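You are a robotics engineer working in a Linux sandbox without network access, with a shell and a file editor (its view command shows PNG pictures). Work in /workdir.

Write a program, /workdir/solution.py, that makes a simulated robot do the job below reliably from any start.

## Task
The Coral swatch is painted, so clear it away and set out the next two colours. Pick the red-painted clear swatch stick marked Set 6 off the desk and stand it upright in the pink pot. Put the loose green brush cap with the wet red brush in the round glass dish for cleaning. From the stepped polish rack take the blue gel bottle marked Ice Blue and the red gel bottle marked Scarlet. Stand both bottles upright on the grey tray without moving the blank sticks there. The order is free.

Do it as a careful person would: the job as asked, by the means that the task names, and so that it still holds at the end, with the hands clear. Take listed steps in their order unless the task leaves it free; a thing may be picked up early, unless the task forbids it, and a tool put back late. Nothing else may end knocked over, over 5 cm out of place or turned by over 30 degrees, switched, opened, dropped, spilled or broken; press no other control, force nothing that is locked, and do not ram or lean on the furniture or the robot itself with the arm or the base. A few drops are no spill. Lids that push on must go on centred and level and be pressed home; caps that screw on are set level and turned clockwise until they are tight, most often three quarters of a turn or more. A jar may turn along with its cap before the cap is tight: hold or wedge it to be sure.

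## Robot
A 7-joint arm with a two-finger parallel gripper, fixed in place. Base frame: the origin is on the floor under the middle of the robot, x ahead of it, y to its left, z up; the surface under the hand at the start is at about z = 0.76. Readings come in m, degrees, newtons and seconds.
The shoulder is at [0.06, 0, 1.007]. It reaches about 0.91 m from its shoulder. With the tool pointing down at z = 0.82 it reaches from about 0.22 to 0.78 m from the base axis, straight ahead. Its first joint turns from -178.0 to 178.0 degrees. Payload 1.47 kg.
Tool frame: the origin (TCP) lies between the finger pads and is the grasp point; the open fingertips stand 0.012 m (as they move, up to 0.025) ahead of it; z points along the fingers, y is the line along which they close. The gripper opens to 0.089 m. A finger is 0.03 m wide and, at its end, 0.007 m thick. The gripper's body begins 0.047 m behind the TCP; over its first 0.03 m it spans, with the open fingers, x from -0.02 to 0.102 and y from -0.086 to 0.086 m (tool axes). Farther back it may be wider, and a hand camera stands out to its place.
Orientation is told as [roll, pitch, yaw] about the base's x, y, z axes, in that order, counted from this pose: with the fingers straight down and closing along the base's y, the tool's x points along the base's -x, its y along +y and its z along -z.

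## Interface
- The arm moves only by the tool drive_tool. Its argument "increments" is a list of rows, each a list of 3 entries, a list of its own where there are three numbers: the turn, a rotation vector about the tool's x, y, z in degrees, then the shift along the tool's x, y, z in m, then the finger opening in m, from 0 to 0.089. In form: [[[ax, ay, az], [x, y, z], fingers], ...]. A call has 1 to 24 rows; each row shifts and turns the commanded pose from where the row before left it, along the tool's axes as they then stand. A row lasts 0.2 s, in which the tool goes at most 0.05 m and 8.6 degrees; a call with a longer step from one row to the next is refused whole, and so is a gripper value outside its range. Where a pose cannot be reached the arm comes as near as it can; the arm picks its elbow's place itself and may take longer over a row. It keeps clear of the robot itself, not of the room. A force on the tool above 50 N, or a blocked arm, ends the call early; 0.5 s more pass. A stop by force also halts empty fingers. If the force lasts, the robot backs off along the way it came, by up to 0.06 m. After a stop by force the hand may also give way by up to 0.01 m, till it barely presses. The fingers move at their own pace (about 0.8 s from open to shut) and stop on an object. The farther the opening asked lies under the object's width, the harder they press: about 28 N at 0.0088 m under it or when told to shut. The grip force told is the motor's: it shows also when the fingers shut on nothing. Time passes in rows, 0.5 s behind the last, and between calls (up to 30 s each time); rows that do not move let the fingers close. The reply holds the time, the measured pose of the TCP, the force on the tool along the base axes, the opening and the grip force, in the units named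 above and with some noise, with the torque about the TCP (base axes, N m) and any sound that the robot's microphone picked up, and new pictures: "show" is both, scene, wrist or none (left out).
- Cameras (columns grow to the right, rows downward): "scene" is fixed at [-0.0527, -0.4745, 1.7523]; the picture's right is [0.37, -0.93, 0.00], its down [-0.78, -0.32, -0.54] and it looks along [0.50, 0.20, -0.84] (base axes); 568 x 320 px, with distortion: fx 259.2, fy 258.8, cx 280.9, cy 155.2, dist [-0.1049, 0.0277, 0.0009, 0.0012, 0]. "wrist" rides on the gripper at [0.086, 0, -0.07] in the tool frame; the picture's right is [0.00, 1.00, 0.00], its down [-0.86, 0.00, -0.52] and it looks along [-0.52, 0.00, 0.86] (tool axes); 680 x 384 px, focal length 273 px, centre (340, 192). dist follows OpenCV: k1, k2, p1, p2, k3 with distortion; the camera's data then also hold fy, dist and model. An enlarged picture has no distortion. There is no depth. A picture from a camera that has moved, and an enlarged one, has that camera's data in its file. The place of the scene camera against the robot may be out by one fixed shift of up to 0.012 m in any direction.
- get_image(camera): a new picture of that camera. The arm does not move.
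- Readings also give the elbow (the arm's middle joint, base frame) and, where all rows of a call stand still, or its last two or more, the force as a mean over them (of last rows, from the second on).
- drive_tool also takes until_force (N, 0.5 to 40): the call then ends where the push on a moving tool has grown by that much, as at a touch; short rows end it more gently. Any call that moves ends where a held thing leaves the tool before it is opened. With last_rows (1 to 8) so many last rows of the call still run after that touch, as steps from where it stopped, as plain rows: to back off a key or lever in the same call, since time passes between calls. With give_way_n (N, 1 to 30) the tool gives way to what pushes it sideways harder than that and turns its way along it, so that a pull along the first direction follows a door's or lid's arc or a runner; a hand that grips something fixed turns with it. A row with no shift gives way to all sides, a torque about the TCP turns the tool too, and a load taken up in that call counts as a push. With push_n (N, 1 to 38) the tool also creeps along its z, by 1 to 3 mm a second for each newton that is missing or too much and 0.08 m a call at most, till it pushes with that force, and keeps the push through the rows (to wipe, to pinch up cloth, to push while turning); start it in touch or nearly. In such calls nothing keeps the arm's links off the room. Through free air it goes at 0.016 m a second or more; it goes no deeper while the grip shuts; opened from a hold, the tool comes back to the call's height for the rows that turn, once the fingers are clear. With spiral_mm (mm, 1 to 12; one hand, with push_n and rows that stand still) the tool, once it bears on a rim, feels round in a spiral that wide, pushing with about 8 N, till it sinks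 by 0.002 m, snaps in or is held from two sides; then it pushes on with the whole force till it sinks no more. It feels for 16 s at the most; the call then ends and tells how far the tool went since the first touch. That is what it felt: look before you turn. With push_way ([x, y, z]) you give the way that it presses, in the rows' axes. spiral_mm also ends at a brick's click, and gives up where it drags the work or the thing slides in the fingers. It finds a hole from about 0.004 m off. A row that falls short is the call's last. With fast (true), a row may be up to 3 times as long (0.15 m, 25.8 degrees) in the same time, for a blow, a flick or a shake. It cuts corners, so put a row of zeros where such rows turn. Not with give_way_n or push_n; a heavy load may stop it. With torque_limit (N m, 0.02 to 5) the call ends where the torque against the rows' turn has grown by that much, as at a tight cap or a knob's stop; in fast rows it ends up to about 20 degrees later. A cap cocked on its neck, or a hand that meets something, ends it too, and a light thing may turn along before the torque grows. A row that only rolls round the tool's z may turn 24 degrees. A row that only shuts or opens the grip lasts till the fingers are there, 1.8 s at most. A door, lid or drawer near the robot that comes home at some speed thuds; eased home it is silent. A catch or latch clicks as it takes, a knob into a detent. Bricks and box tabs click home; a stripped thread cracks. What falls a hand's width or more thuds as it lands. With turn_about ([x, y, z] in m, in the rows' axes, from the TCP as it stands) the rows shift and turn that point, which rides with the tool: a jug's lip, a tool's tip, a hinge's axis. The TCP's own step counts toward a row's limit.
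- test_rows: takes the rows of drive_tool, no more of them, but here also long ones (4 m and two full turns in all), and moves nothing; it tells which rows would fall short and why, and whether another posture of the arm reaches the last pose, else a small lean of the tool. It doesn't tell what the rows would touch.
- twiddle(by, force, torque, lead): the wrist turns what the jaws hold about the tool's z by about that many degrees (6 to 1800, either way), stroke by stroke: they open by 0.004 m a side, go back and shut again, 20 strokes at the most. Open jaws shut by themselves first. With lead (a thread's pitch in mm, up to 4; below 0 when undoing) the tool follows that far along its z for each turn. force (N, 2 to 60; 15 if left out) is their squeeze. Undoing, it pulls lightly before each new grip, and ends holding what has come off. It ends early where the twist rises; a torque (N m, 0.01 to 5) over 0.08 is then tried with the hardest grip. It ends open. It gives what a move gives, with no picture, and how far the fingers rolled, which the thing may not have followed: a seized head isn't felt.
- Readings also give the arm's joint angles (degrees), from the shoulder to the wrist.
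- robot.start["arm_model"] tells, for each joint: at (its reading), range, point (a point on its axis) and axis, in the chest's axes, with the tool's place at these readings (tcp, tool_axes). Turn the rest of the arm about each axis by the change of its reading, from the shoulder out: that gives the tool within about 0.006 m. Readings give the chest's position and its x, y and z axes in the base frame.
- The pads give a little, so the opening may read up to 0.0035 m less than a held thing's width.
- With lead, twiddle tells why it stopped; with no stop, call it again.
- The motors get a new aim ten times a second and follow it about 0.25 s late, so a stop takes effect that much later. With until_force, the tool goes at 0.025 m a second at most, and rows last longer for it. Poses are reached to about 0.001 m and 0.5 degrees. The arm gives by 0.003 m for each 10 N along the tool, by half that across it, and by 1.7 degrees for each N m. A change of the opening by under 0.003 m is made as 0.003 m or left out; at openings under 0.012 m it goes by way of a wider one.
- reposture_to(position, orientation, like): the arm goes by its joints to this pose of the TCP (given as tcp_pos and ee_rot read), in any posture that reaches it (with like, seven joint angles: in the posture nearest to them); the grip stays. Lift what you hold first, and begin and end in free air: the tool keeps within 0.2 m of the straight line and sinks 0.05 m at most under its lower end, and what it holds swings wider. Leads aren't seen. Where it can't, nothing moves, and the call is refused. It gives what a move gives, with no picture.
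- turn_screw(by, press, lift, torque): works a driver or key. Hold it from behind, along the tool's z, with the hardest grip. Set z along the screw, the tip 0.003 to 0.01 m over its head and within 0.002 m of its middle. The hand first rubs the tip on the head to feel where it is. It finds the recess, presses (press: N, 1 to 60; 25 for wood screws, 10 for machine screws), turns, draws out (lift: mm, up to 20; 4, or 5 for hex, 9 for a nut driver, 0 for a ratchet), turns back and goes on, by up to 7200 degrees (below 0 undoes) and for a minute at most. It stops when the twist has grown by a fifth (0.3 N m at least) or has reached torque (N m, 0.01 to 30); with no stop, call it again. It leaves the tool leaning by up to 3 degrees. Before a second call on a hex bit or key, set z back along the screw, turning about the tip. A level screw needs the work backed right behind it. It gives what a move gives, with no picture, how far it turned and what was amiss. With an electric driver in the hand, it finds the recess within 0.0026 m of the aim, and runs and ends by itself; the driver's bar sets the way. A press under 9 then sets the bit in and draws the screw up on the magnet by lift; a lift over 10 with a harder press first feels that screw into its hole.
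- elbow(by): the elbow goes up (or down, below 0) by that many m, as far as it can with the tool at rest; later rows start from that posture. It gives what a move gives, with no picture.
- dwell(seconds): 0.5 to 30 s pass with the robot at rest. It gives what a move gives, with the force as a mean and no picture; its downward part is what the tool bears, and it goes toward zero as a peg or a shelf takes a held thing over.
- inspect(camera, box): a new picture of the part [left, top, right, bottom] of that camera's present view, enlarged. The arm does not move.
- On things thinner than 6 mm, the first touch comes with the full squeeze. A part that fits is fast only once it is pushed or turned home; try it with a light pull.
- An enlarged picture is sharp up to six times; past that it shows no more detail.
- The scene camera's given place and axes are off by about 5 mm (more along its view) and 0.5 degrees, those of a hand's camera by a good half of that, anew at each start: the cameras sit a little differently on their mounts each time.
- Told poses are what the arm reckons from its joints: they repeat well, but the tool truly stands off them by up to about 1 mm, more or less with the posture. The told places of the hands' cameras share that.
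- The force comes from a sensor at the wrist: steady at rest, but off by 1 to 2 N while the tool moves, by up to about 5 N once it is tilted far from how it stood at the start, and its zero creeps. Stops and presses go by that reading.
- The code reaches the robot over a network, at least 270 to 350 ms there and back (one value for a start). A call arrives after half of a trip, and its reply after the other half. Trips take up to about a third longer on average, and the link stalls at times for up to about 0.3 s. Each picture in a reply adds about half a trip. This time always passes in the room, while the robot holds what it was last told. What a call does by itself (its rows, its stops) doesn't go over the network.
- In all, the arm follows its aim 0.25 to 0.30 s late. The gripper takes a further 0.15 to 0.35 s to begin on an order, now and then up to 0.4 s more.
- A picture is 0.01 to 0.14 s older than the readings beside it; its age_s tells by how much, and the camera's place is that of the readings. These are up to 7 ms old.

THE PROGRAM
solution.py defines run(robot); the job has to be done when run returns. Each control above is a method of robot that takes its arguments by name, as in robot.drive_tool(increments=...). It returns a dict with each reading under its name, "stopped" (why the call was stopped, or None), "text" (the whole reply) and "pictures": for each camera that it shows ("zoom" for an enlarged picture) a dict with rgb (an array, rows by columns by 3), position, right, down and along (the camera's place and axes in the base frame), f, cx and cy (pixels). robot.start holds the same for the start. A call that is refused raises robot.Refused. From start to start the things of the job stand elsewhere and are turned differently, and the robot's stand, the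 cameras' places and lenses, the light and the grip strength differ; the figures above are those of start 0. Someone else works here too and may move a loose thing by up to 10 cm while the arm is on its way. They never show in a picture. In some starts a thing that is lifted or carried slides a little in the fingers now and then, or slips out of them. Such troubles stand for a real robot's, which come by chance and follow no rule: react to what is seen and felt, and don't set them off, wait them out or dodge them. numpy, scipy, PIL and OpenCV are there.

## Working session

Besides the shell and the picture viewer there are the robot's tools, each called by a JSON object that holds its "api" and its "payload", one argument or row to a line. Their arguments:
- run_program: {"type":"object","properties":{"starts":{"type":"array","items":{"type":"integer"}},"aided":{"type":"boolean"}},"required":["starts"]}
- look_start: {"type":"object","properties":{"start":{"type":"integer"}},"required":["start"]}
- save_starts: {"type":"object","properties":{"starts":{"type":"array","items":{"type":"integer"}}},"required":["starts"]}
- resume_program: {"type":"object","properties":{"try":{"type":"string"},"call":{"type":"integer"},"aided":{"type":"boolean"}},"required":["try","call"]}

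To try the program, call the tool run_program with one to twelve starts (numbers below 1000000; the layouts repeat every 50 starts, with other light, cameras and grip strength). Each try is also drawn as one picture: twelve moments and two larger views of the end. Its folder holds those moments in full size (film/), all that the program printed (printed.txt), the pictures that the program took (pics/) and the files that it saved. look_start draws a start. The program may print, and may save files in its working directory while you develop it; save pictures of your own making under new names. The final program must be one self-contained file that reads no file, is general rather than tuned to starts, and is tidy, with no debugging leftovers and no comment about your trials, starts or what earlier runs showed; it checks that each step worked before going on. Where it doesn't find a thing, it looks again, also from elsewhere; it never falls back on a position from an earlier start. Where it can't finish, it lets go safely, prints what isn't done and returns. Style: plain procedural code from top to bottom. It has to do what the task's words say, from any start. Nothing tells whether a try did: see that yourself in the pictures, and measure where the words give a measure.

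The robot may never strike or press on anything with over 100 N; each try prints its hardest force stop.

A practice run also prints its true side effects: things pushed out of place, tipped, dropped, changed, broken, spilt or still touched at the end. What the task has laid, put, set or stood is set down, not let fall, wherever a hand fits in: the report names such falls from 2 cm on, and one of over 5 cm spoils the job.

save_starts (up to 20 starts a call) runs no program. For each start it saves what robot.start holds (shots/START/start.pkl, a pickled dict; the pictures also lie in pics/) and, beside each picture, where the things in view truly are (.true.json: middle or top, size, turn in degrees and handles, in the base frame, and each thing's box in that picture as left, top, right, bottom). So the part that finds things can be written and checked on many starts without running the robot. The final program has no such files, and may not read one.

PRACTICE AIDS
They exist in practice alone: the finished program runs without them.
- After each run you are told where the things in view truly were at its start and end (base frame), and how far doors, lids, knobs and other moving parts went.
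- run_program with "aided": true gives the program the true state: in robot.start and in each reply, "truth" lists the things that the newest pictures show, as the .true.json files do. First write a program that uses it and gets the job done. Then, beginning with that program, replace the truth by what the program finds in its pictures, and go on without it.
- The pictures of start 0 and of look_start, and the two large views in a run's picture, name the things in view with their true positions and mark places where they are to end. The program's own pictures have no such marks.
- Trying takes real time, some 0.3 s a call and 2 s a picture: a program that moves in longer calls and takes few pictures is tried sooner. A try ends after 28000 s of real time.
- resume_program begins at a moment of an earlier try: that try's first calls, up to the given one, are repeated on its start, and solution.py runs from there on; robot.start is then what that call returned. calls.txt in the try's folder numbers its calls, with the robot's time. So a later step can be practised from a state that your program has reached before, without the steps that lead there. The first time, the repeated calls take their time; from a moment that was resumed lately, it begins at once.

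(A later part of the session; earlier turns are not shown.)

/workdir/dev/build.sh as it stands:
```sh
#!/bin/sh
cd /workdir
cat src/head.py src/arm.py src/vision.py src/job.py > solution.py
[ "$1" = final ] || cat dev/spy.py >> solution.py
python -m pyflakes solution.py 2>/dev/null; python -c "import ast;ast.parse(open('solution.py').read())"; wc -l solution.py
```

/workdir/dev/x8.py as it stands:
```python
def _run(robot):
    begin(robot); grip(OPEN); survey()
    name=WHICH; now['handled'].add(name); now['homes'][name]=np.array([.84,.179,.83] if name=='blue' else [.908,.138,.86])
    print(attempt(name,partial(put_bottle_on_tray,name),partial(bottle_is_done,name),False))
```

```bash
cd /workdir; sed -n 330,620p src/job.py; cat dev/spy.py
```

```text
    return None


def straighten_stick(stick):
    """Take a stick that leans in the pot by its nail, just over the rim, and set its foot close to the wall."""
    toward, foot = way(stick["heading"]), stick["foot"]
    position = at_height(foot + stick["up"] * (POT_HEIGHT + 0.008 - FLOOR) / stick["up"][2], POT_HEIGHT + 0.002 + TIP)
    righting = turn(np.cross(toward, UP) * np.radians(stick["lean"] - 5))
    goal = at_height(seen["pot"]["place"], FLOOR + 0.004) + toward * 0.0165 + righting @ (position - foot)
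    rotation = min((attitude(stick["heading"] + twist, 0) for twist in (180, 0)),
                   key=lambda option: easiest_posture(goal, righting @ option)[0])
    swing_over(position, rotation, 0.024)
    glide(position + UP * 0.025, rotation)
    if glide(position, step=0.003, touch=2):
        raise Setback("the fingers met something")
    grip(STICK_WIDTH - 0.002)
    follow([(position + UP * 0.006, rotation), (goal, righting @ rotation)], **GENTLY)
    glide(goal - UP * 0.009, step=0.001, touch=0.8)
    release(0.018, UP * 0.04)


def put_stick_in_pot():
    locate("pot")
    leaning = "stick" in now["handled"] and stick_in_pot()
    if leaning:
        return straighten_stick(leaning)
    if "dish" not in seen:
        with contextlib.suppress(Missing):
            locate("dish")
    stick = locate("stick")
    if not pinch_lean(stick):
        slide_stick(stick)
        stick = locate("stick")
    lean = pinch_lean(stick)
    if not lean:
        raise Setback("there is no room to take it")
    touched = pinch(0.066, lean)
    now["handled"].add("stick")
    glide(touched + UP * 0.036, step=0.004)
    stand_in_pot(foot_in_hand(take_picture()), 90 - lean)


def stick_is_done():
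    found = stick_in_pot()
    return bool(found) and found["lean"] < 28


# ---------------------------------------------------------------- the brush cap

def dish_approach(heading, lean):
    """How awkward it is to come to the dish along a heading."""
    dish = seen["dish"]["place"]
    position, rotation = at_height(dish - way(heading) * 0.055, 0.1), attitude(heading, 38 + lean)
    cramped = clearance(hand_points(position - UP * 0.02, rotation, 0.022), now["clutter"][:0]) < 0.01
    return easiest_posture(position, rotation)[0] + 0.3 * abs(heading - outward(dish)) + 100 * cramped


def put_cap_in_dish():
    if "cap" in now["handled"] and cap_is_done():
        return
    locate("dish")
    cap = locate("cap")

    def grasp(cap, lean):
        rotation = attitude(cap["heading"] + 180, lean)
        lowest = min((rotation @ (CORNER * [side, 1, 1]))[2] for side in (1, -1))
        return at_height(cap["place"] - rotation[:, 2] * 0.02, 0.003 - lowest), rotation

    clutter = clutter_but(cap["place"], 0.022)
    lean = next((lean for lean in (0, -15, 15) if is_free(*grasp(cap, lean), 0.03, clutter, 0.003)), 0)
    position, rotation = grasp(cap, lean)
    swing_over(position, rotation, 0.03)
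    glide(position + UP * 0.045, rotation)
    confirm("cap", 0.008)
    if glide(position, step=0.004, touch=3):
        raise Setback("the fingers met something")
    take_hold("cap", 0.005)
    brush = rotation.T @ (cap["place"] + way(cap["heading"]) * 0.0435 - position)

    dish = seen["dish"]["place"]
    heading = min((outward(dish) + twist for twist in range(-90, 91, 30)), key=partial(dish_approach, lean=lean))
    carry(dish - way(heading) * 0.06, attitude(heading, 18), 0.14, (0.42, 0.62), True, step=0.03, spin=6)
    check_hold()
    dish = confirm("dish", 0.13)["place"]
    rotation = attitude(heading, 38 + lean)
    position = at_height(dish, FLOOR + 0.005) - way(heading) * 0.017 - rotation @ brush
    follow([(position + UP * 0.07, rotation), (position + UP * 0.035, rotation)], step=0.02)
    check_hold()
    glide(position - UP * 0.009, step=0.002, touch=1)
    seen["cap"]["place"] = at_height(dish, CAP_RADIUS)
    release(0.022, -rotation[:, 2] * 0.05)


def cap_is_done():
    dish = locate("dish")["place"]
    grid = plane(dish, 0.045, 0.001, 0.02)
    for channel, level, least, farthest in (("green", 0.05, 120, 0.03), ("red", 0.15, 15, 0.026)):
        points = grid[(top_view(now["close-up"], channel, grid) > level) & (apart(grid, dish) < 0.042)]
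        if len(points) < least or apart(np.median(points, axis=0), dish) > farthest:
            return False
    return True


# ---------------------------------------------------------------- the bottles

def choose_spot(first):
    """A free spot on the tray: a far one for the first bottle, so that it is not in the way of the second."""
    tray = locate("tray")
    points, room = free_spots(now["close-up"], tray)
    if room.max() < 0.014:
        raise Setback("there is no room on the tray")
    far = (points - tray["place"]) @ way(outward(tray["place"]))
    return points[np.argmax(np.minimum(room, 0.018) + (0.02 if first else -0.02) * far)]


def take_standing(name):
    """Take a bottle by its cap from the front. Gives the fingers' lean and the cap's top in the tool frame."""
    heading, top = outward(seen[name]["place"]), seen[name]["place"]
    for lean in (55, 40, 25, 10):
        rotation = attitude(heading, lean)
        hover = top - rotation[:, 2] * 0.047 + UP * 0.015
        if easiest_posture(hover - way(heading) * 0.04, rotation)[0] < 110:
            break
    swing_over(hover - way(heading) * 0.04, rotation, 0.026)
    glide(hover, rotation)
    top = confirm(name, 0.015)["place"]

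    # Where a neighbour is in the way, only the thin ends of the fingers go beside the cap.
    for short, opening in ((0.012, 0.026), (0.017, 0.022), (0.021, 0.019)):
        position = top - UP * 0.01 - rotation[:, 2] * short
        glide(position - rotation[:, 2] * 0.025 + UP * 0.015, step=0.01)
        if opening != now["opening"]:
            grip(opening)
        if not glide(position, step=0.005, touch=4):
            break
    else:
        raise Setback("the fingers met something")
    top = confirm(name, 0.006)["place"]
    take_hold(name, 0.0)
    return lean, (top - position) @ rotation * [1, 0, 1]


def lying_grasp(bottle, reach, twist, lean):
    """The pose and the opening that set the fingertips down beside a lying bottle, a reach from its body's middle."""
    rotation = attitude(bottle["heading"] + twist, lean)
    lowest = bottle["place"] + way(bottle["heading"]) * reach - UP * BODY_DEPTH / 2
    if twist % 180:
        return lowest - rotation @ WIDE_CORNER, rotation, BOTTLE_HEIGHT + 0.013
    return lowest - rotation @ (CORNER * [np.sign(lean), 1, 1]), rotation, BODY_WIDTH + 0.013


def take_lying(name, grasp):
    position, rotation, opening = lying_grasp(seen[name], *grasp)
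    swing_over(position, rotation, opening)
    glide(position + UP * 0.04, rotation)
    if not glide(position - UP * 0.02, step=0.003, touch=2) or now["position"][2] > position[2] + 0.011:
        now["blocked"].append((name, grasp))
        raise Setback("the fingers did not get down beside it")
    glide(now["position"] + UP * (0.004 if grasp[1] % 180 else 0.001))
    take_hold(name, 0.0)


def along_bottle(bottle):
    return bottle["place"] + np.outer(np.linspace(-0.01, 0.045, 6), way(bottle["heading"]))


def lay_in_the_open(name, clutter):
    """Move a lying bottle to a free part of the desk, where the hand has room to stand it up."""
    bottle = seen[name]

    def drawback(grasp):
        position, rotation, opening = lying_grasp(bottle, *grasp)
        cramped = clearance(hand_points(position, rotation, opening), clutter) < 0.004
        return easiest_posture(position, rotation)[0] + 100 * cramped + 150 * now["blocked"].count((name, grasp))

    grasp = min(((0.017 if twist % 180 else 0, twist, lean) for lean in (0, 20, 35, 50) for twist in (0, 180, 90, -90)),
                key=drawback)
    for shift, distance, twist in itertools.product((0, -12, 12, -24, 24, -36, 36), (0.5, 0.44, 0.38), (0, 90, -90)):
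        bearing = outward(bottle["place"]) + shift
        laid = dict(bottle, place=around_base(bearing, distance, BODY_DEPTH / 2), heading=bearing + twist)
        position, rotation, opening = lying_grasp(laid, *grasp)
        if (laid["place"][0] > 0.28 and abs(wrapped(twist + grasp[1])) <= 90 and clearance(along_bottle(laid), clutter) > 0.025
                and is_free(position, rotation, opening, clutter) and is_free(*lying_grasp(laid, *RIGHTING), clutter, 0.012)):
            break
    else:
        raise Setback("there is no room to stand it up")
    take_lying(name, grasp)
    carry(position, rotation, max(0.13, now["position"][2] - DESK + 0.07), (0.44, 0.56), False, step=0.03, spin=6)
    glide(position + UP * 0.025, step=0.02)
    set_down(0.035, 1.5)
    seen[name] = laid
    release(opening, UP * 0.03)


def take_fallen(name):
    """Take a lying bottle by its cap so that a quarter turn of the hand stands it up; gives what take_standing does."""
    bottle = triangulate(name)
    clutter = clutter_but(along_bottle(bottle), 0.02)
    if not is_free(*lying_grasp(bottle, *RIGHTING), clutter, 0.003) or (name, RIGHTING) in now["blocked"]:
        lay_in_the_open(name, clutter)
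        locate(name)
        bottle = triangulate(name)
    take_lying(name, RIGHTING)
    position, rotation, _ = lying_grasp(bottle, *RIGHTING)
    top = bottle["place"] + way(bottle["heading"]) * (BOTTLE_HEIGHT - BODY_LENGTH / 2)
    return RIGHTING[2] + 90, (top - position) @ rotation


def put_bottle_on_tray(name):
    spot = choose_spot(name == BOTTLES[0])
    bottle = locate(name)
    fallen = bottle["look"] != name
    on_rack = not fallen and apart(bottle["place"], now["homes"].setdefault(name, bottle["place"].copy())) < 0.04
    lean, top = take_fallen(name) if fallen else take_standing(name)
    position, rotation = now["origin"]
    if on_rack:
        # Just clear of the rack's lip, or of the row in front, and straight out of the rack.
        clear = position + UP * (0.03 if position[2] - DESK < 0.085 else 0.055)
        back = -way(outward(position))
        follow([(clear, rotation), (clear + back * 0.05, rotation), (at_height(clear + back * 0.12, 0.15), rotation)], step=0.02)
    else:
        glide(position + UP * 0.07, step=0.02)
    check_hold()

    rotation = attitude(outward(spot), lean)
    position = spot + UP * BOTTLE_HEIGHT - rotation @ top
    carry(position, rotation, max(0.165, now["position"][2] - DESK), (0.56, 0.56), fallen, step=0.035, spin=6)
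    glide(position + UP * 0.035, step=0.02)
    check_hold()
    held = recognise(name, now["position"] + rotation @ top, 0.03)
    if held and apart(held["place"], spot) > 0.002:
        glide(now["position"] + (spot - held["place"]) * [1, 1, 0])
    if not set_down(0.05, 1.5):
        raise Setback("the bottle did not meet the tray")
    seen[name].update(look=name, place=spot + UP * BOTTLE_HEIGHT)
    release(0.026, UP * 0.03 - rotation[:, 2] * 0.03)


def bottle_is_done(name):
    tray = locate("tray")
    found = recognise(name, tray["place"] + UP * BOTTLE_HEIGHT, 0.1)
    if not found:
        return False
    offset = found["place"] - tray["place"]
    return bool(abs(offset[2] - BOTTLE_HEIGHT) < 0.015
                and box(offset @ way(tray["heading"]), offset @ way(tray["heading"] + 90), *(TRAY_SIZE - 0.02)))


# ---------------------------------------------------------------- the job

def attempt(name, action, is_done, placed):
    """Work at one step until it is seen to be done. If the thing has been placed already, look first."""
    for _ in range(8):
        try:
            if not placed:
                action()
            placed = True
            if is_done():
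                return True
            placed = False
        except (Setback, now["robot"].Refused) as setback:
            print(f"Setback with the {NAMES[name]}: {setback}.")
            recover(name)
            if isinstance(setback, Missing):
                break
    return False


def run(robot):
    begin(robot)
    steps = {"stick": (put_stick_in_pot, stick_is_done), "cap": (put_cap_in_dish, cap_is_done)}
    steps.update({name: (partial(put_bottle_on_tray, name), partial(bottle_is_done, name)) for name in BOTTLES})
    done = {name: attempt(name, *steps[name], False) for name in steps}

    # What was done earlier has to hold still, and what failed gets another go.
    for name in steps:
        done[name] = attempt(name, *steps[name], done[name])
    with contextlib.suppress(Setback):
        rise()
    for name in steps:
        print(f"{'Done' if done[name] else 'NOT DONE'}: {NAMES[name]} {GOALS[name]}.")


# ======== dev logging ========
import pickle, time as _time, traceback
np.set_printoptions(precision=4, suppress=True, linewidth=200)
LOGF=open('log.txt','w'); PICS=[]; STACK=[]; CALLS=[0]; DROPS=[]; GONE=[0]
def log(*a): print('%5.0f c%d'%(now.get('clock',0),CALLS[0]),' '*len(STACK),*a,file=LOGF,flush=True)
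def brief(v):
    if isinstance(v,dict): return 'pic' if 'light' in v else '{'+' '.join('%s=%s'%(k,brief(x)) for k,x in v.items())+'}'
    if isinstance(v,np.ndarray): return 'R%s'%np.round(heading_and_lean(v)) if v.shape==(3,3) else str(v.round(4)) if v.size<9 else 'arr'
    if isinstance(v,(list,tuple)): return '('+','.join(brief(x) for x in v[-3:])+')'
    if isinstance(v,(float,np.floating)): return '%.4g'%v
    return 'fn' if callable(v) else str(v)
class Spy:
    def __init__(s,r): s.r=r; s.start=r.start; s.Refused=r.Refused
    def __getattr__(s,n):
        def call(**kw):
            CALLS[0]+=1
            if DROPS and n=='drive_tool' and now['origin'] is not None and STACK and STACK[0]==DROPS[0][0] and now['opening']<0.012:
                rows=kw['increments']
                for i,row in enumerate(rows):
                    GONE[0]+=np.linalg.norm(row[1])
                    if GONE[0]>DROPS[0][1]:
                        log('INJECT',DROPS.pop(0)); GONE[0]=0
                        rows=rows[:i+1]+[[a,b,now['width']+0.006] for a,b,_ in (rows[i+1:]+[[[0,0,0],[0,0,0],0]]*3)[:3]]
                        s.r.drive_tool(increments=rows); r=s.r.drive_tool(increments=[[[0,0,0],[0,0,0],now['opening']]])
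                        return dict(r,stopped='the held thing left the tool')
            try: r=getattr(s.r,n)(**kw)
            except s.Refused as e: log('REFUSED',n,e); raise
            if 'clock' in r: now['clock']=r['clock']
            if 'tcp_pos' in r: log('.',n[:5],len(kw.get('increments',[])),np.array(r['tcp_pos']),'q',np.round(r['joint angles']),'F',r['contact_force'],'w',r['width'],r['finger_force'],(r['stopped'] or '')[:60],r.get('sound') or '')
            for k,pic in (r.get('pictures') or {}).items():
                name='p%03d_%s%s'%(len(PICS),'_'.join(STACK[-3:]).replace('recognise','rec'),'_z' if k=='zoom' else ''); PICS.append(name)
                cv2.imwrite(name+'.png',pic['rgb'][:,:,::-1]); now['truth']=r.get('truth')
                pickle.dump(dict(pic={k:v for k,v in pic.items() if k!='rgb'},truth=r.get('truth'),tcp=now['tcp'],tool=now['tool'],width=now['width'],lens=dict(lens)),open(name+'.pkl','wb')); log('PIC',name)
                if now['origin'] is not None and r.get('truth') and k!='zoom':
                    t=min(r['truth'],key=lambda t:np.linalg.norm(np.array(t.get('centre',t.get('top')))-now['tcp']))
                    log('INHAND',t['name'],np.round((np.array(t.get('centre',t.get('top')))-now['tcp'])@now['tool']*1000),'tilt',t.get('tilt'),'w',now['width'])
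            return r
        return call
TRUE=dict(stick='swatch stick',pot='brush pot',dish='glass dish',cap='brush cap',tray='swatch tray',blue='gel polish bottle',red='gel polish bottle')
def near_truth(name,p):
    l=[t for t in now.get('truth') or [] if t['name']==TRUE.get(name.split()[-1])]
    if l:
        t=min(l,key=lambda t:np.linalg.norm(np.array(t.get('centre',t.get('top')))-p)); return 'TRUE %s yaw %s tilt %s'%(t.get('centre',t.get('top')),t.get('yaw'),t.get('tilt'))
    return ''
def traced(n,push):
    f=globals()[n]
    def g(*a,**k):
        if push: log('>',n,*[brief(x) for x in a]); STACK.append(a[0].replace(' ','') if n=='attempt' else n)
        t=_time.process_time()
        try: r=f(*a,**k)
        except Setback as e:
            if push: STACK.pop(); log('!',n,e)
            raise
        if push: STACK.pop()
        extra=near_truth(a[0],r['place']) if n=='recognise' and r else near_truth('stick',r['foot']) if n=='find_stick_in_pot' else ''
        if n=='find_flat' and STACK[-1]=='locate' and r['score']<0.75*LOOKS[a[1]]['proof']: return r
        if r is not None or n=='recognise': log('<',n,*([] if push else [brief(x) for x in a]),'=',brief(r),extra,'cpu %.1f'%(_time.process_time()-t))
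        return r
    globals()[n]=g
for n in 'attempt survey locate recognise confirm recover pinch slide_stick stand_in_pot foot_in_hand stick_in_pot set_down release carry choose_spot cap_is_done bottle_is_done straighten_stick triangulate take_standing take_fallen take_lying lay_in_the_open'.split():
    if n in globals(): traced(n,True)
for n in 'find_flat fit_disc find_stick_in_pot'.split(): traced(n,False)
_run=run
def run(robot):
    try: _run(Spy(robot))
    except Exception: traceback.print_exc(file=LOGF); LOGF.flush(); raise
    finally: log('END',lens); print('t',now.get('clock'),'pics',len(PICS),'cpu',round(_time.process_time()))
```

```bash
cd /workdir; ls runs | tail -12; cat dev/lg.sh; cat dev/bed.sh; grep -B12 -A3 "fell short" runs/046_start115/log.txt | cut -c1-220 | head -60
```

```text
037_start52
037_start64
037_start65
038_start10
039_start10
040_start10
041_start10
042_start65
043_start116
044_start52
045_start116
046_start115
#!/bin/sh
# compact view of a log: lg.sh RUN [extra grep -v pattern]
grep -v -E "^ *[0-9]+ c[0-9]+ +(\. |PIC|< find_flat|> recognise|< locate|< confirm|> confirm|> locate|> release|> carry${2:+|$2})" /workdir/runs/$1/log.txt | sed 's/  */ /g; s/ cpu [0-9.]*$//; s/look=[a-z ]*score=//; s/score=//; s/place=//; s/heading=/h/' | cut -c1-170
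#!/bin/sh
cd /workdir; dev/build.sh >/dev/null; cat dev/x8.py >> solution.py; echo "WHICH='$1'" >> solution.py
  333 c53      . repos 0 [0.8335 0.0769 0.9807] q [ 5. 40.  0. 73. -0. 33. -0.] F [-0.8, -0.7, 0.8] w 0.0888 0.1  
  334 c54      . drive 1 [0.8335 0.0769 0.9806] q [ 5. 40.  0. 73. -0. 32. -0.] F [-0.7, -0.7, 0.9] w 0.0888 0.0  
  335 c55      . drive 1 [0.8335 0.0769 0.9805] q [ 5. 40.  0. 73. -0. 32. -0.] F [-0.7, -0.7, 0.9] w 0.077 0.1  
  336 c56      . drive 2 [0.8335 0.0769 0.9805] q [ 5. 40.  0. 73. -0. 32. -0.] F [-0.7, -0.7, 1.0] w 0.077 0.0  
  338 c57      . drive 4 [0.8333 0.0773 0.8353] q [ 5. 51.  1. 79. -0. 16. -1.] F [-0.9, -0.5, 0.6] w 0.077 0.1  
  343 c58      . drive 21 [0.8343 0.0769 0.7873] q [ 5. 56.  1. 77. -0. 11. -1.] F [-1.2, -0.6, 1.5] w 0.0773 0.3 stopped in row 20: the force on the tool changed by as much  
  344 c59      . drive 1 [0.8334 0.0775 0.7913] q [ 5. 56.  1. 78. -0. 12. -1.] F [-0.7, -0.7, 0.7] w 0.077 0.1  
  350 c60      . drive 1 [0.8337 0.0774 0.7913] q [ 5. 56.  1. 78. -0. 12. -1.] F [-0.7, -0.7, 0.8] w 0.0644 27.8  
  351 c61      . drive 2 [0.8337 0.0774 0.7913] q [ 5. 56.  1. 78. -0. 12. -1.] F [-0.8, -0.8, 0.6] w 0.0644 27.9  
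  351 c61     > carry [ 0.4215 -0.1285  0.7824] R[-17.  35.] 0.13 (0.44,0.56) False
  354 c62      . drive 12 [0.6171 0.0562 0.8895] q [  4.   9.   2. 136.   0.  -1.  -1.] F [-0.8, -0.5, 0.4] w 0.0644 28.5  
  356 c63      . drive 6 [ 0.5575 -0.0539  0.8913] q [-11.  -0.   8. 148.  17.  -4. -16.] F [1.2, 6.8, 3.3] w 0.0644 27.8  
  356 c63     ! carry the arm fell short
  356 c63    ! lay_in_the_open the arm fell short
  356 c63   ! take_fallen the arm fell short
  356 c63   > recover red
  356 c63    > carry [0.8343 0.0769 0.7913] R[ 6. 35.] 0.17 (0.46,0.56) False
  359 c64     . drive 6 [ 0.5567 -0.0576  0.9276] q [-14.  -6.   9. 147.  10.   4.  -9.] F [-0.7, -0.4, 0.7] w 0.0644 28.0  
  362 c65     . drive 8 [ 0.5888 -0.0077  0.9274] q [-12.  -1.  12. 141.   6.   5.  -6.] F [-0.8, -0.5, 0.3] w 0.0644 28.1  
  362 c65    ! carry the arm fell short
  362 c65    > set_down 0.1674 1.5
  368 c66     . drive 24 [ 0.5893 -0.0078  0.8809] q [-10.   6.  10. 143.   2.  -4.  -3.] F [-1.0, -0.8, 0.3] w 0.0644 27.4  
  374 c67     . drive 24 [ 0.5901 -0.0077  0.8345] q [ -6.  14.   6. 143.   2. -12.  -3.] F [-1.0, -0.7, 0.5] w 0.0644 28.0  
```

```bash
cd /workdir; ls runs/045_start116 | grep -v '^p0' ; grep -v "find_flat\|PIC" runs/045_start116/log.txt | cut -c1-200 | tail -60
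```

```text
calls.txt
film
film.png
log.txt
pics
printed.txt
solution.py
  413 c44    < recognise = {look=red score=0.8765 place=[0.9107 0.1364 0.8586] heading=0} TRUE [0.908, 0.137, 0.817] yaw -108.0 tilt 0 cpu 0.1
  413 c44   < locate = {look=red score=0.8765 place=[0.9107 0.1364 0.8586] heading=0}  cpu 2.3
  413 c44   > take_standing red
  415 c45    . repos 0 [0.833  0.1247 0.9803] q [ 8. 37.  1. 90. -4. -2.  3.] F [-0.6, 0.2, 0.0] w 0.0887 0.0  
  416 c46    . drive 1 [0.833  0.124  0.9801] q [ 8. 37.  1. 90. -4. -3.  3.] F [-0.5, 0.0, 0.0] w 0.0887 0.0  
  418 c47    . drive 1 [0.833  0.1239 0.9802] q [ 8. 37.  1. 90. -4. -3.  3.] F [-0.2, 0.3, 0.2] w 0.0256 0.1  
  419 c48    . drive 2 [0.833  0.124  0.9802] q [ 8. 37.  1. 90. -4. -3.  3.] F [-0.6, 0.0, 0.1] w 0.0256 0.1  
  421 c49    . drive 3 [0.8729 0.1301 0.9012] q [ 9. 53. -1. 77. -4. -5.  4.] F [-0.3, -0.2, 0.5] w 0.0256 0.0  
  421 c49    > confirm red 0.015
  421 c49     > recognise red [0.9107 0.1364 0.8586] 0.12 0.85
  421 c51      < fit_disc pic red [0.9102 0.1367 0.8586] = (0.9284,[0.9098 0.1367 0.8595])  cpu 0.0
  421 c51     < recognise = {look=red score=0.869 place=[0.9098 0.1367 0.8595] heading=0} TRUE [0.908, 0.137, 0.817] yaw -108.0 tilt 0 cpu 0.1
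  421 c51    < confirm = {look=red score=0.869 place=[0.9098 0.1367 0.8595] heading=0}  cpu 0.1
  424 c52    . drive 2 [0.8805 0.1318 0.8859] q [ 9. 56. -1. 74. -3. -5.  4.] F [-0.5, -0.2, 0.0] w 0.0256 0.0  
  426 c53    . drive 8 [0.9011 0.135  0.8567] q [ 9. 65. -0. 63. -3. -3.  4.] F [-0.3, 0.0, 0.1] w 0.0256 0.0  
  426 c53    > confirm red 0.006
  426 c53     > recognise red [0.9098 0.1367 0.8595] 0.12 0.85
  426 c55      < fit_disc pic red [0.9101 0.1373 0.8595] = (0.8348,[0.9095 0.1369 0.8603])  cpu 0.0
  426 c55     < recognise = {look=red score=0.8093 place=[0.9095 0.1369 0.8603] heading=0} TRUE [0.908, 0.137, 0.817] yaw -108.0 tilt 0 cpu 0.1
  426 c55    < confirm = {look=red score=0.8093 place=[0.9095 0.1369 0.8603] heading=0}  cpu 0.1
  429 c56    . drive 1 [0.901 0.135 0.857] q [ 9. 65. -0. 63. -3. -3.  4.] F [-0.4, -0.3, 0.2] w 0.016 28.2  
  430 c57    . drive 2 [0.901 0.135 0.857] q [ 9. 65. -0. 63. -3. -3.  4.] F [-0.4, -0.4, 0.1] w 0.016 27.7  
  430 c57   < take_standing = (55,[ 0.0087 -0.      0.0056])  cpu 0.2
  433 c58   . drive 10 [0.7817 0.116  0.9102] q [ 11.  36.  -3. 106.  -3. -18.   4.] F [-0.2, 0.0, 0.1] w 0.016 28.0  
  433 c58   > carry [ 0.5214 -0.5476  0.8241] R[-50.  55.] 0.165 (0.56,0.56) False
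  435 c59    . drive 6 [0.6124 0.0901 0.9238] q [ 15.  11.  -5. 146.  -0. -32.   1.] F [-0.5, -0.3, -0.1] w 0.016 27.8  
  438 c60    . drive 10 [ 0.5843 -0.1939  0.9236] q [ -5.  11. -17. 146.  -6. -32.   7.] F [-0.4, -0.3, -0.2] w 0.016 28.0  
  441 c61    . drive 10 [ 0.4186 -0.4263  0.9235] q [-24.  12. -29. 146. -10. -32.  12.] F [-0.1, -0.1, -0.4] w 0.016 27.9  
  443 c62    . drive 5 [ 0.519  -0.5466  0.9225] q [-43.  33. -13. 110. -24. -18.  27.] F [-0.4, -0.3, -0.3] w 0.016 28.1  
  444 c63   . drive 4 [ 0.5186 -0.5467  0.8582] q [-39.  42. -17. 109. -19. -26.  25.] F [-0.6, -0.5, 0.0] w 0.016 28.2  
  444 c63   > recognise red [ 0.5276 -0.5549  0.863 ] 0.03
  444 c64    INHAND brush cap [-17.  -1.  21.] tilt 0 w 0.016
  444 c65    < fit_disc pic red [ 0.5244 -0.5524  0.863 ] = (0.8992,[ 0.5242 -0.5523  0.8609])  cpu 0.0
  444 c65   < recognise = {look=red score=0.8319 place=[ 0.5242 -0.5523  0.8609] heading=0} TRUE [0.524, -0.551, 0.818] yaw -167.0 tilt 0 cpu 0.1
  446 c66   . drive 1 [ 0.5216 -0.549   0.8576] q [-40.  42. -17. 108. -19. -26.  25.] F [-0.7, -0.2, -0.6] w 0.016 28.1  
  446 c66   > set_down 0.05 1.5
  451 c67    . drive 24 [ 0.522  -0.5488  0.8231] q [-39.  48. -17. 106. -16. -29.  25.] F [-0.8, -0.6, 0.3] w 0.016 27.7 stopped in row 20: the force on the tool changed by as much  
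  453 c68    . drive 5 [ 0.522  -0.5488  0.8231] q [-39.  48. -17. 106. -16. -29.  25.] F [-0.7, -0.2, 0.9] w 0.016 28.0 stopped in row 3: the force on the tool changed by as much a 
  453 c68   < set_down = True  cpu 0.0
  453 c68   > release 0.026 [-0.0158  0.0188  0.0472]
  454 c69    . drive 1 [ 0.522  -0.5489  0.8231] q [-39.  48. -17. 106. -16. -29.  25.] F [-0.7, -0.2, 0.2] w 0.026 0.0  
  456 c70    . drive 2 [ 0.522  -0.5489  0.8232] q [-39.  48. -17. 106. -16. -29.  25.] F [-0.8, -0.3, 0.3] w 0.026 0.0  
  458 c71    . drive 6 [ 0.5061 -0.5298  0.8699] q [-38.  37. -18. 114. -18. -27.  24.] F [-0.4, -0.4, 0.0] w 0.026 0.0  
  459 c72    . drive 3 [ 0.5061 -0.5288  0.9798] q [-46.  22.  -9. 114. -26. -12.  26.] F [-0.4, -0.3, 0.1] w 0.026 0.0  
  459 c72   > bottle_is_done red
  459 c72    > locate tray
  461 c73     . repos 0 [ 0.5555 -0.5681  0.9801] q [-48.  36.  -1.  76.   1.  36.  -1.] F [-1.0, -0.5, -0.2] w 0.026 0.2  
  462 c74     . drive 1 [ 0.5557 -0.5681  0.9796] q [-48.  36.  -1.  76.   1.  36.  -0.] F [-0.8, -0.6, -0.1] w 0.026 0.0  
  464 c75     . drive 1 [ 0.5558 -0.5681  0.9797] q [-48.  36.  -1.  76.   1.  36.  -0.] F [-0.8, -0.5, 0.2] w 0.0887 0.0  
  465 c76     . drive 2 [ 0.5557 -0.5682  0.9797] q [-48.  36.  -1.  76.   1.  36.  -0.] F [-0.6, -0.6, -0.1] w 0.0887 0.0  
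  467 c77     . drive 2 [ 0.5558 -0.5682  0.93  ] q [-48.  39.  -1.  80.   1.  30.  -1.] F [-0.6, 0.1, 0.2] w 0.0887 0.0  
  467 c77     > recognise tray [ 0.5801 -0.5964  0.764 ] 0.15
  467 c79     < recognise = {look=tray score=0.8867 place=[ 0.5802 -0.5964  0.764 ] heading=0} TRUE [0.58, -0.595, 0.764] yaw -90.0 tilt 0 cpu 0.4
  467 c79    < locate = {look=tray score=0.8867 place=[ 0.5802 -0.5964  0.764 ] heading=0}  cpu 0.5
  467 c79    > recognise red [ 0.5802 -0.5964  0.828 ] 0.1
  467 c81     < fit_disc pic red [ 0.5283 -0.5546  0.828 ] = (0.9726,[ 0.5269 -0.5537  0.8235])  cpu 0.0
  467 c81    < recognise = {look=red score=0.7418 place=[ 0.5269 -0.5537  0.8235] heading=0} TRUE [0.527, -0.554, 0.783] yaw -168.0 tilt 0 cpu 0.1
  467 c81   < bottle_is_done = True  cpu 0.5
  467 c81  < attempt = True  cpu 6.3
  467 c81  END {'shift': array([-0.0007, -0.0029, -0.0011]), 'gain': array([0.968 , 0.9956, 1.0385], dtype=float32)}
```

```bash
cd /workdir; cat runs/045_start116/printed.txt; ls runs | grep 116; dev/lg.sh 031_start116 | cut -c1-150 | head -70
```

```text
True
t 466.6 pics 24 cpu 8
031_start116
033_start116
043_start116
045_start116
 0 c0 > survey
 40 c30 > attempt blue fn fn
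 40 c30 > choose_spot True
 49 c35 < recognise = {0.8903 [ 0.5804 -0.5962 0.764 ] h0} TRUE [0.58, -0.595, 0.764] yaw -90.0 tilt 0
 49 c35 < choose_spot = [ 0.5294 -0.6367 0.764 ]
 59 c41 < fit_disc pic blue [0.8358 0.1766 0.845 ] = (0.9667,[0.8422 0.1778 0.8301])
 59 c41 < recognise = {0.761 [0.8422 0.1778 0.8301] h0} TRUE [0.84, 0.179, 0.785] yaw -121.0 tilt 0
 59 c41 > take_standing blue
 68 c48 < fit_disc pic blue [0.8416 0.1781 0.8301] = (0.9357,[0.8418 0.1781 0.8292])
 68 c48 < recognise = {0.7398 [0.8418 0.1781 0.8292] h0} TRUE [0.84, 0.179, 0.785] yaw -121.0 tilt 0
 71 c51 < fit_disc pic blue [0.8414 0.1784 0.8292] = (0.952,[0.8413 0.1783 0.8294])
 71 c51 < recognise = {0.73 [0.8413 0.1783 0.8294] h0} TRUE [0.84, 0.179, 0.785] yaw -121.0 tilt 0
 75 c53 < take_standing = (55,[ 0.008 -0. 0.0058])
 75 c54 INJECT ('blue', 0.05492261117012087)
 75 c54 > recover blue
 85 c58 > choose_spot True
 95 c65 < recognise = {0.8944 [ 0.5803 -0.5963 0.764 ] h0} TRUE [0.58, -0.595, 0.764] yaw -90.0 tilt 0
 95 c65 < choose_spot = [ 0.5293 -0.6363 0.764 ]
 105 c71 < recognise = None
 105 c73 < recognise = {0.7764 [0.8472 0.1939 0.775 ] h110.6} TRUE [0.843, 0.2, 0.773] yaw -159.0 tilt 90
 105 c73 > take_fallen blue
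 105 c73 > triangulate blue
 108 c76 < recognise = {0.7789 [0.8477 0.1933 0.775 ] h111} TRUE [0.843, 0.2, 0.773] yaw -159.0 tilt 90
 112 c79 < recognise = {0.7997 [0.8467 0.1948 0.775 ] h111} TRUE [0.843, 0.2, 0.773] yaw -159.0 tilt 90
 112 c79 < triangulate = {0.7997 [0.8454 0.1934 0.78 ] h111}
 112 c79 > lay_in_the_open blue arr
 112 c79 > take_lying blue (0.017,-90,30)
 129 c85 ! take_lying the fingers did not get down beside it
 129 c85 ! lay_in_the_open the fingers did not get down beside it
 129 c85 ! take_fallen the fingers did not get down beside it
 129 c85 > recover blue
 135 c89 > choose_spot True
 139 c94 < recognise = {0.8904 [ 0.5801 -0.5963 0.764 ] h0} TRUE [0.58, -0.595, 0.764] yaw -90.0 tilt 0
 139 c94 < choose_spot = [ 0.5291 -0.6368 0.764 ]
 149 c100 < recognise = None
 149 c102 < recognise = {0.7342 [0.8471 0.1938 0.775 ] h111.4} TRUE [0.843, 0.2, 0.773] yaw -159.0 tilt 90
 149 c102 > take_fallen blue
 149 c102 > triangulate blue
 152 c105 < recognise = {0.7395 [0.8478 0.1928 0.775 ] h111} TRUE [0.843, 0.2, 0.773] yaw -159.0 tilt 90
 156 c108 < recognise = {0.7933 [0.8469 0.1949 0.775 ] h111} TRUE [0.843, 0.2, 0.773] yaw -159.0 tilt 90
 156 c108 < triangulate = {0.7933 [0.845 0.1932 0.782 ] h111}
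 156 c108 > lay_in_the_open blue arr
 156 c108 > take_lying blue (0.017,-90,30)
 173 c114 ! take_lying the fingers did not get down beside it
 173 c114 ! lay_in_the_open the fingers did not get down beside it
 173 c114 ! take_fallen the fingers did not get down beside it
 173 c114 > recover blue
 179 c118 > choose_spot True
 184 c123 < recognise = {0.8929 [ 0.5802 -0.5963 0.764 ] h0} TRUE [0.58, -0.595, 0.764] yaw -90.0 tilt 0
 184 c123 < choose_spot = [ 0.5292 -0.6368 0.764 ]
 192 c129 < recognise = None
 192 c131 < recognise = {0.7305 [0.8472 0.1937 0.775 ] h111} TRUE [0.843, 0.2, 0.773] yaw -159.0 tilt 90
 192 c131 > take_fallen blue
 192 c131 > triangulate blue
 196 c134 < recognise = {0.7289 [0.8475 0.1929 0.775 ] h111} TRUE [0.843, 0.2, 0.773] yaw -159.0 tilt 90
 199 c137 < recognise = {0.79 [0.8469 0.1948 0.775 ] h111} TRUE [0.843, 0.2, 0.773] yaw -159.0 tilt 90
 199 c137 < triangulate = {0.79 [0.8452 0.1934 0.781 ] h111}
 199 c137 > lay_in_the_open blue arr
 199 c137 > take_lying blue (0.017,-90,30)
 216 c143 ! take_lying the fingers did not get down beside it
 216 c143 ! lay_in_the_open the fingers did not get down beside it
 216 c143 ! take_fallen the fingers did not get down beside it
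 216 c143 > recover blue
 222 c147 > choose_spot True
 227 c152 < recognise = {0.8885 [ 0.5803 -0.5963 0.764 ] h0} TRUE [0.58, -0.595, 0.764] yaw -90.0 tilt 0
 227 c152 < choose_spot = [ 0.5318 -0.6368 0.764 ]
 235 c158 < recognise = None
 235 c160 < recognise = {0.7321 [0.8475 0.1938 0.775 ] h110.6} TRUE [0.843, 0.2, 0.773] yaw -159.0 tilt 90
 235 c160 > take_fallen blue
 235 c160 > triangulate blue
```

```bash
cd /workdir; grep -B10 -A6 "fell short" runs/043_start116/log.txt | grep -v "find_flat\|PIC" | cut -c1-200 | head -50; cat dev/x8.py; cat dev/x5.py
```

```text
def _run(robot):
    begin(robot); grip(OPEN); survey()
    name=WHICH; now['handled'].add(name); now['homes'][name]=np.array([.84,.179,.83] if name=='blue' else [.908,.138,.86])
    print(attempt(name,partial(put_bottle_on_tray,name),partial(bottle_is_done,name),False))

def _run(robot):
    begin(robot)
    survey()
    rng=np.random.default_rng(int(robot.start['pictures']['wrist']['rgb'].sum()))
    for name in BOTTLES:
        DROPS.append((name,rng.uniform(0.03,0.15) if rng.uniform()<RACK else rng.uniform(0.15,0.95)))
        print(name,DROPS,attempt(name,lambda: put_bottle_on_tray(name),lambda: bottle_is_done(name)))
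RACK=1.0
```

```bash
cd /workdir; grep -n "fell short" runs/043_start116/log.txt runs/043_start116/printed.txt | head; grep -v "find_flat\|PIC" runs/043_start116/log.txt | grep -E " c1(1[5-9]|2[0-9]|3[0-9]|40) " | cut -c1-200
```

```text
runs/043_start116/printed.txt:2:Setback with the Ice Blue bottle: the arm fell short.
  267 c116     < recognise = {look=fallen blue score=0.7697 place=[0.4567 0.3058 0.775 ] heading=130} TRUE [0.452, 0.311, 0.768] yaw -140.0 tilt 90 cpu 0.2
  267 c116    < triangulate = {look=fallen blue score=0.7697 place=[0.4566 0.3058 0.77  ] heading=130}  cpu 0.5
  267 c116    > take_lying blue (0.044,0,-30)
  270 c117     . repos 0 [0.4286 0.3392 0.9794] q [ 53.  10.   2. 105. -30.  76. -64.] F [-0.4, -0.2, 0.2] w 0.0883 0.2  
  271 c118     . drive 1 [0.4287 0.3389 0.9797] q [ 53.  10.   2. 105. -30.  76. -64.] F [-0.2, -0.3, 0.2] w 0.0883 0.0  
  273 c119     . drive 1 [0.4287 0.3389 0.9796] q [ 53.  10.   2. 105. -30.  76. -64.] F [-0.4, -0.1, 0.3] w 0.0355 0.2  
  274 c120     . drive 2 [0.4287 0.3389 0.9796] q [ 53.  10.   2. 105. -30.  76. -64.] F [-0.3, -0.1, 0.1] w 0.0355 0.0  
  276 c121     . drive 4 [0.4292 0.3393 0.8322] q [ 52.  22.   2. 114. -36.  58. -53.] F [0.0, 0.0, -0.4] w 0.0355 0.1  
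  280 c122     . drive 21 [0.4292 0.3385 0.7884] q [ 52.  27.   1. 114. -38.  53. -50.] F [-0.2, -0.2, 0.6] w 0.0355 0.1 stopped in row 17: the force on the tool changed by as much  
  281 c123     . drive 1 [0.429  0.3381 0.7898] q [ 52.  27.   1. 114. -38.  53. -50.] F [-0.3, 0.0, -0.1] w 0.0355 0.1  
  283 c124     . drive 1 [0.429  0.3381 0.7896] q [ 52.  27.   1. 114. -38.  53. -50.] F [0.0, 0.1, -0.1] w 0.0152 28.0  
  284 c125     . drive 2 [0.429  0.3381 0.7896] q [ 52.  27.   1. 114. -38.  53. -50.] F [-0.3, -0.2, 0.0] w 0.0152 27.3  
  284 c125   < take_fallen = (60,[ 0.0154 -0.      0.0163])  cpu 7.3
  286 c126   . drive 4 [0.4284 0.3388 0.8599] q [ 51.  19.   3. 113. -35.  61. -55.] F [-0.4, 0.0, -0.3] w 0.0152 27.9  
  286 c126   > carry [ 0.5161 -0.6188  0.8228] R[-54.  60.] 0.165 (0.56,0.56) True
  288 c127    . drive 7 [0.4729 0.3792 0.9253] q [ 37.  19.   6.  99.  -2.  62. -86.] F [-0.2, -0.1, -0.5] w 0.0152 27.8  
  292 c128    . drive 16 [ 0.6186 -0.053   0.9267] q [ 12.  20. -20.  99.   8.  62. -49.] F [-0.2, 0.1, -0.4] w 0.0152 27.7  
  296 c129    . drive 16 [ 0.396  -0.4508  0.927 ] q [-15.  26. -45.  98.  20.  64. -14.] F [0.1, 0.3, -0.2] w 0.0152 28.4  
  298 c130    . elbow 0 [ 0.3956 -0.4506  0.9269] q [-21.  24. -38.  98.  16.  63. -11.] F [-0.2, 0.3, -0.3] w 0.0152 27.7  
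  301 c131    . drive 10 [ 0.5207 -0.6183  0.928 ] q [-65.  44.  24.  92.  40. -21. -49.] F [0.0, -0.2, -0.2] w 0.0152 27.6  
  302 c132   . drive 4 [ 0.5209 -0.6183  0.8608] q [-69.  54.  29.  91.  30. -28. -46.] F [-0.4, -0.2, -0.1] w 0.0152 28.0  
  302 c132   > recognise blue [ 0.5291 -0.6363  0.863 ] 0.03
  302 c133    INHAND brush cap [-8.  0. 30.] tilt 1 w 0.0152
  302 c134    < fit_disc pic blue [ 0.5367 -0.6386  0.863 ] = (0.9785,[ 0.5353 -0.6366  0.8691])  cpu 0.0
  302 c134   < recognise = {look=blue score=0.74 place=[ 0.5353 -0.6366  0.8691] heading=0} TRUE [0.534, -0.636, 0.825] yaw 38.0 tilt 1 cpu 0.1
  305 c135   . drive 1 [ 0.5156 -0.6185  0.861 ] q [-70.  54.  30.  92.  29. -28. -46.] F [-0.2, -0.3, 0.0] w 0.0152 28.0  
  305 c135   > recover blue
  305 c135    > carry [0.4292 0.3385 0.7894] R[130. -30.] 0.17 (0.46,0.56) False
  310 c136     . drive 24 [ 0.4469 -0.5247  0.9302] q [-86.  31.  43. 125.  26. -35. -38.] F [-0.4, -0.4, -0.3] w 0.0152 28.5  
  314 c137     . drive 12 [ 0.3928 -0.4501  0.9309] q [-101.   20.   54.  146.   18.  -42.  -26.] F [-0.6, -0.3, -0.2] w 0.0152 27.8  
  315 c138     . elbow 0 [ 0.3928 -0.4502  0.9308] q [-94.  17.  46. 146.  14. -41. -20.] F [-0.2, -0.4, -0.3] w 0.0152 27.6  
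  320 c139     . drive 24 [ 0.5106 -0.3005  0.9317] q [-122.   20.   82.  140.  -30.   -0.   -2.] F [-0.3, -0.5, -0.2] w 0.0152 27.7  
  326 c140     . drive 24 [ 0.5712 -0.1271  0.9315] q [-102.   29.   88.  127.  -28.   34.  -21.] F [0.0, -0.4, -0.4] w 0.0152 28.2  
```

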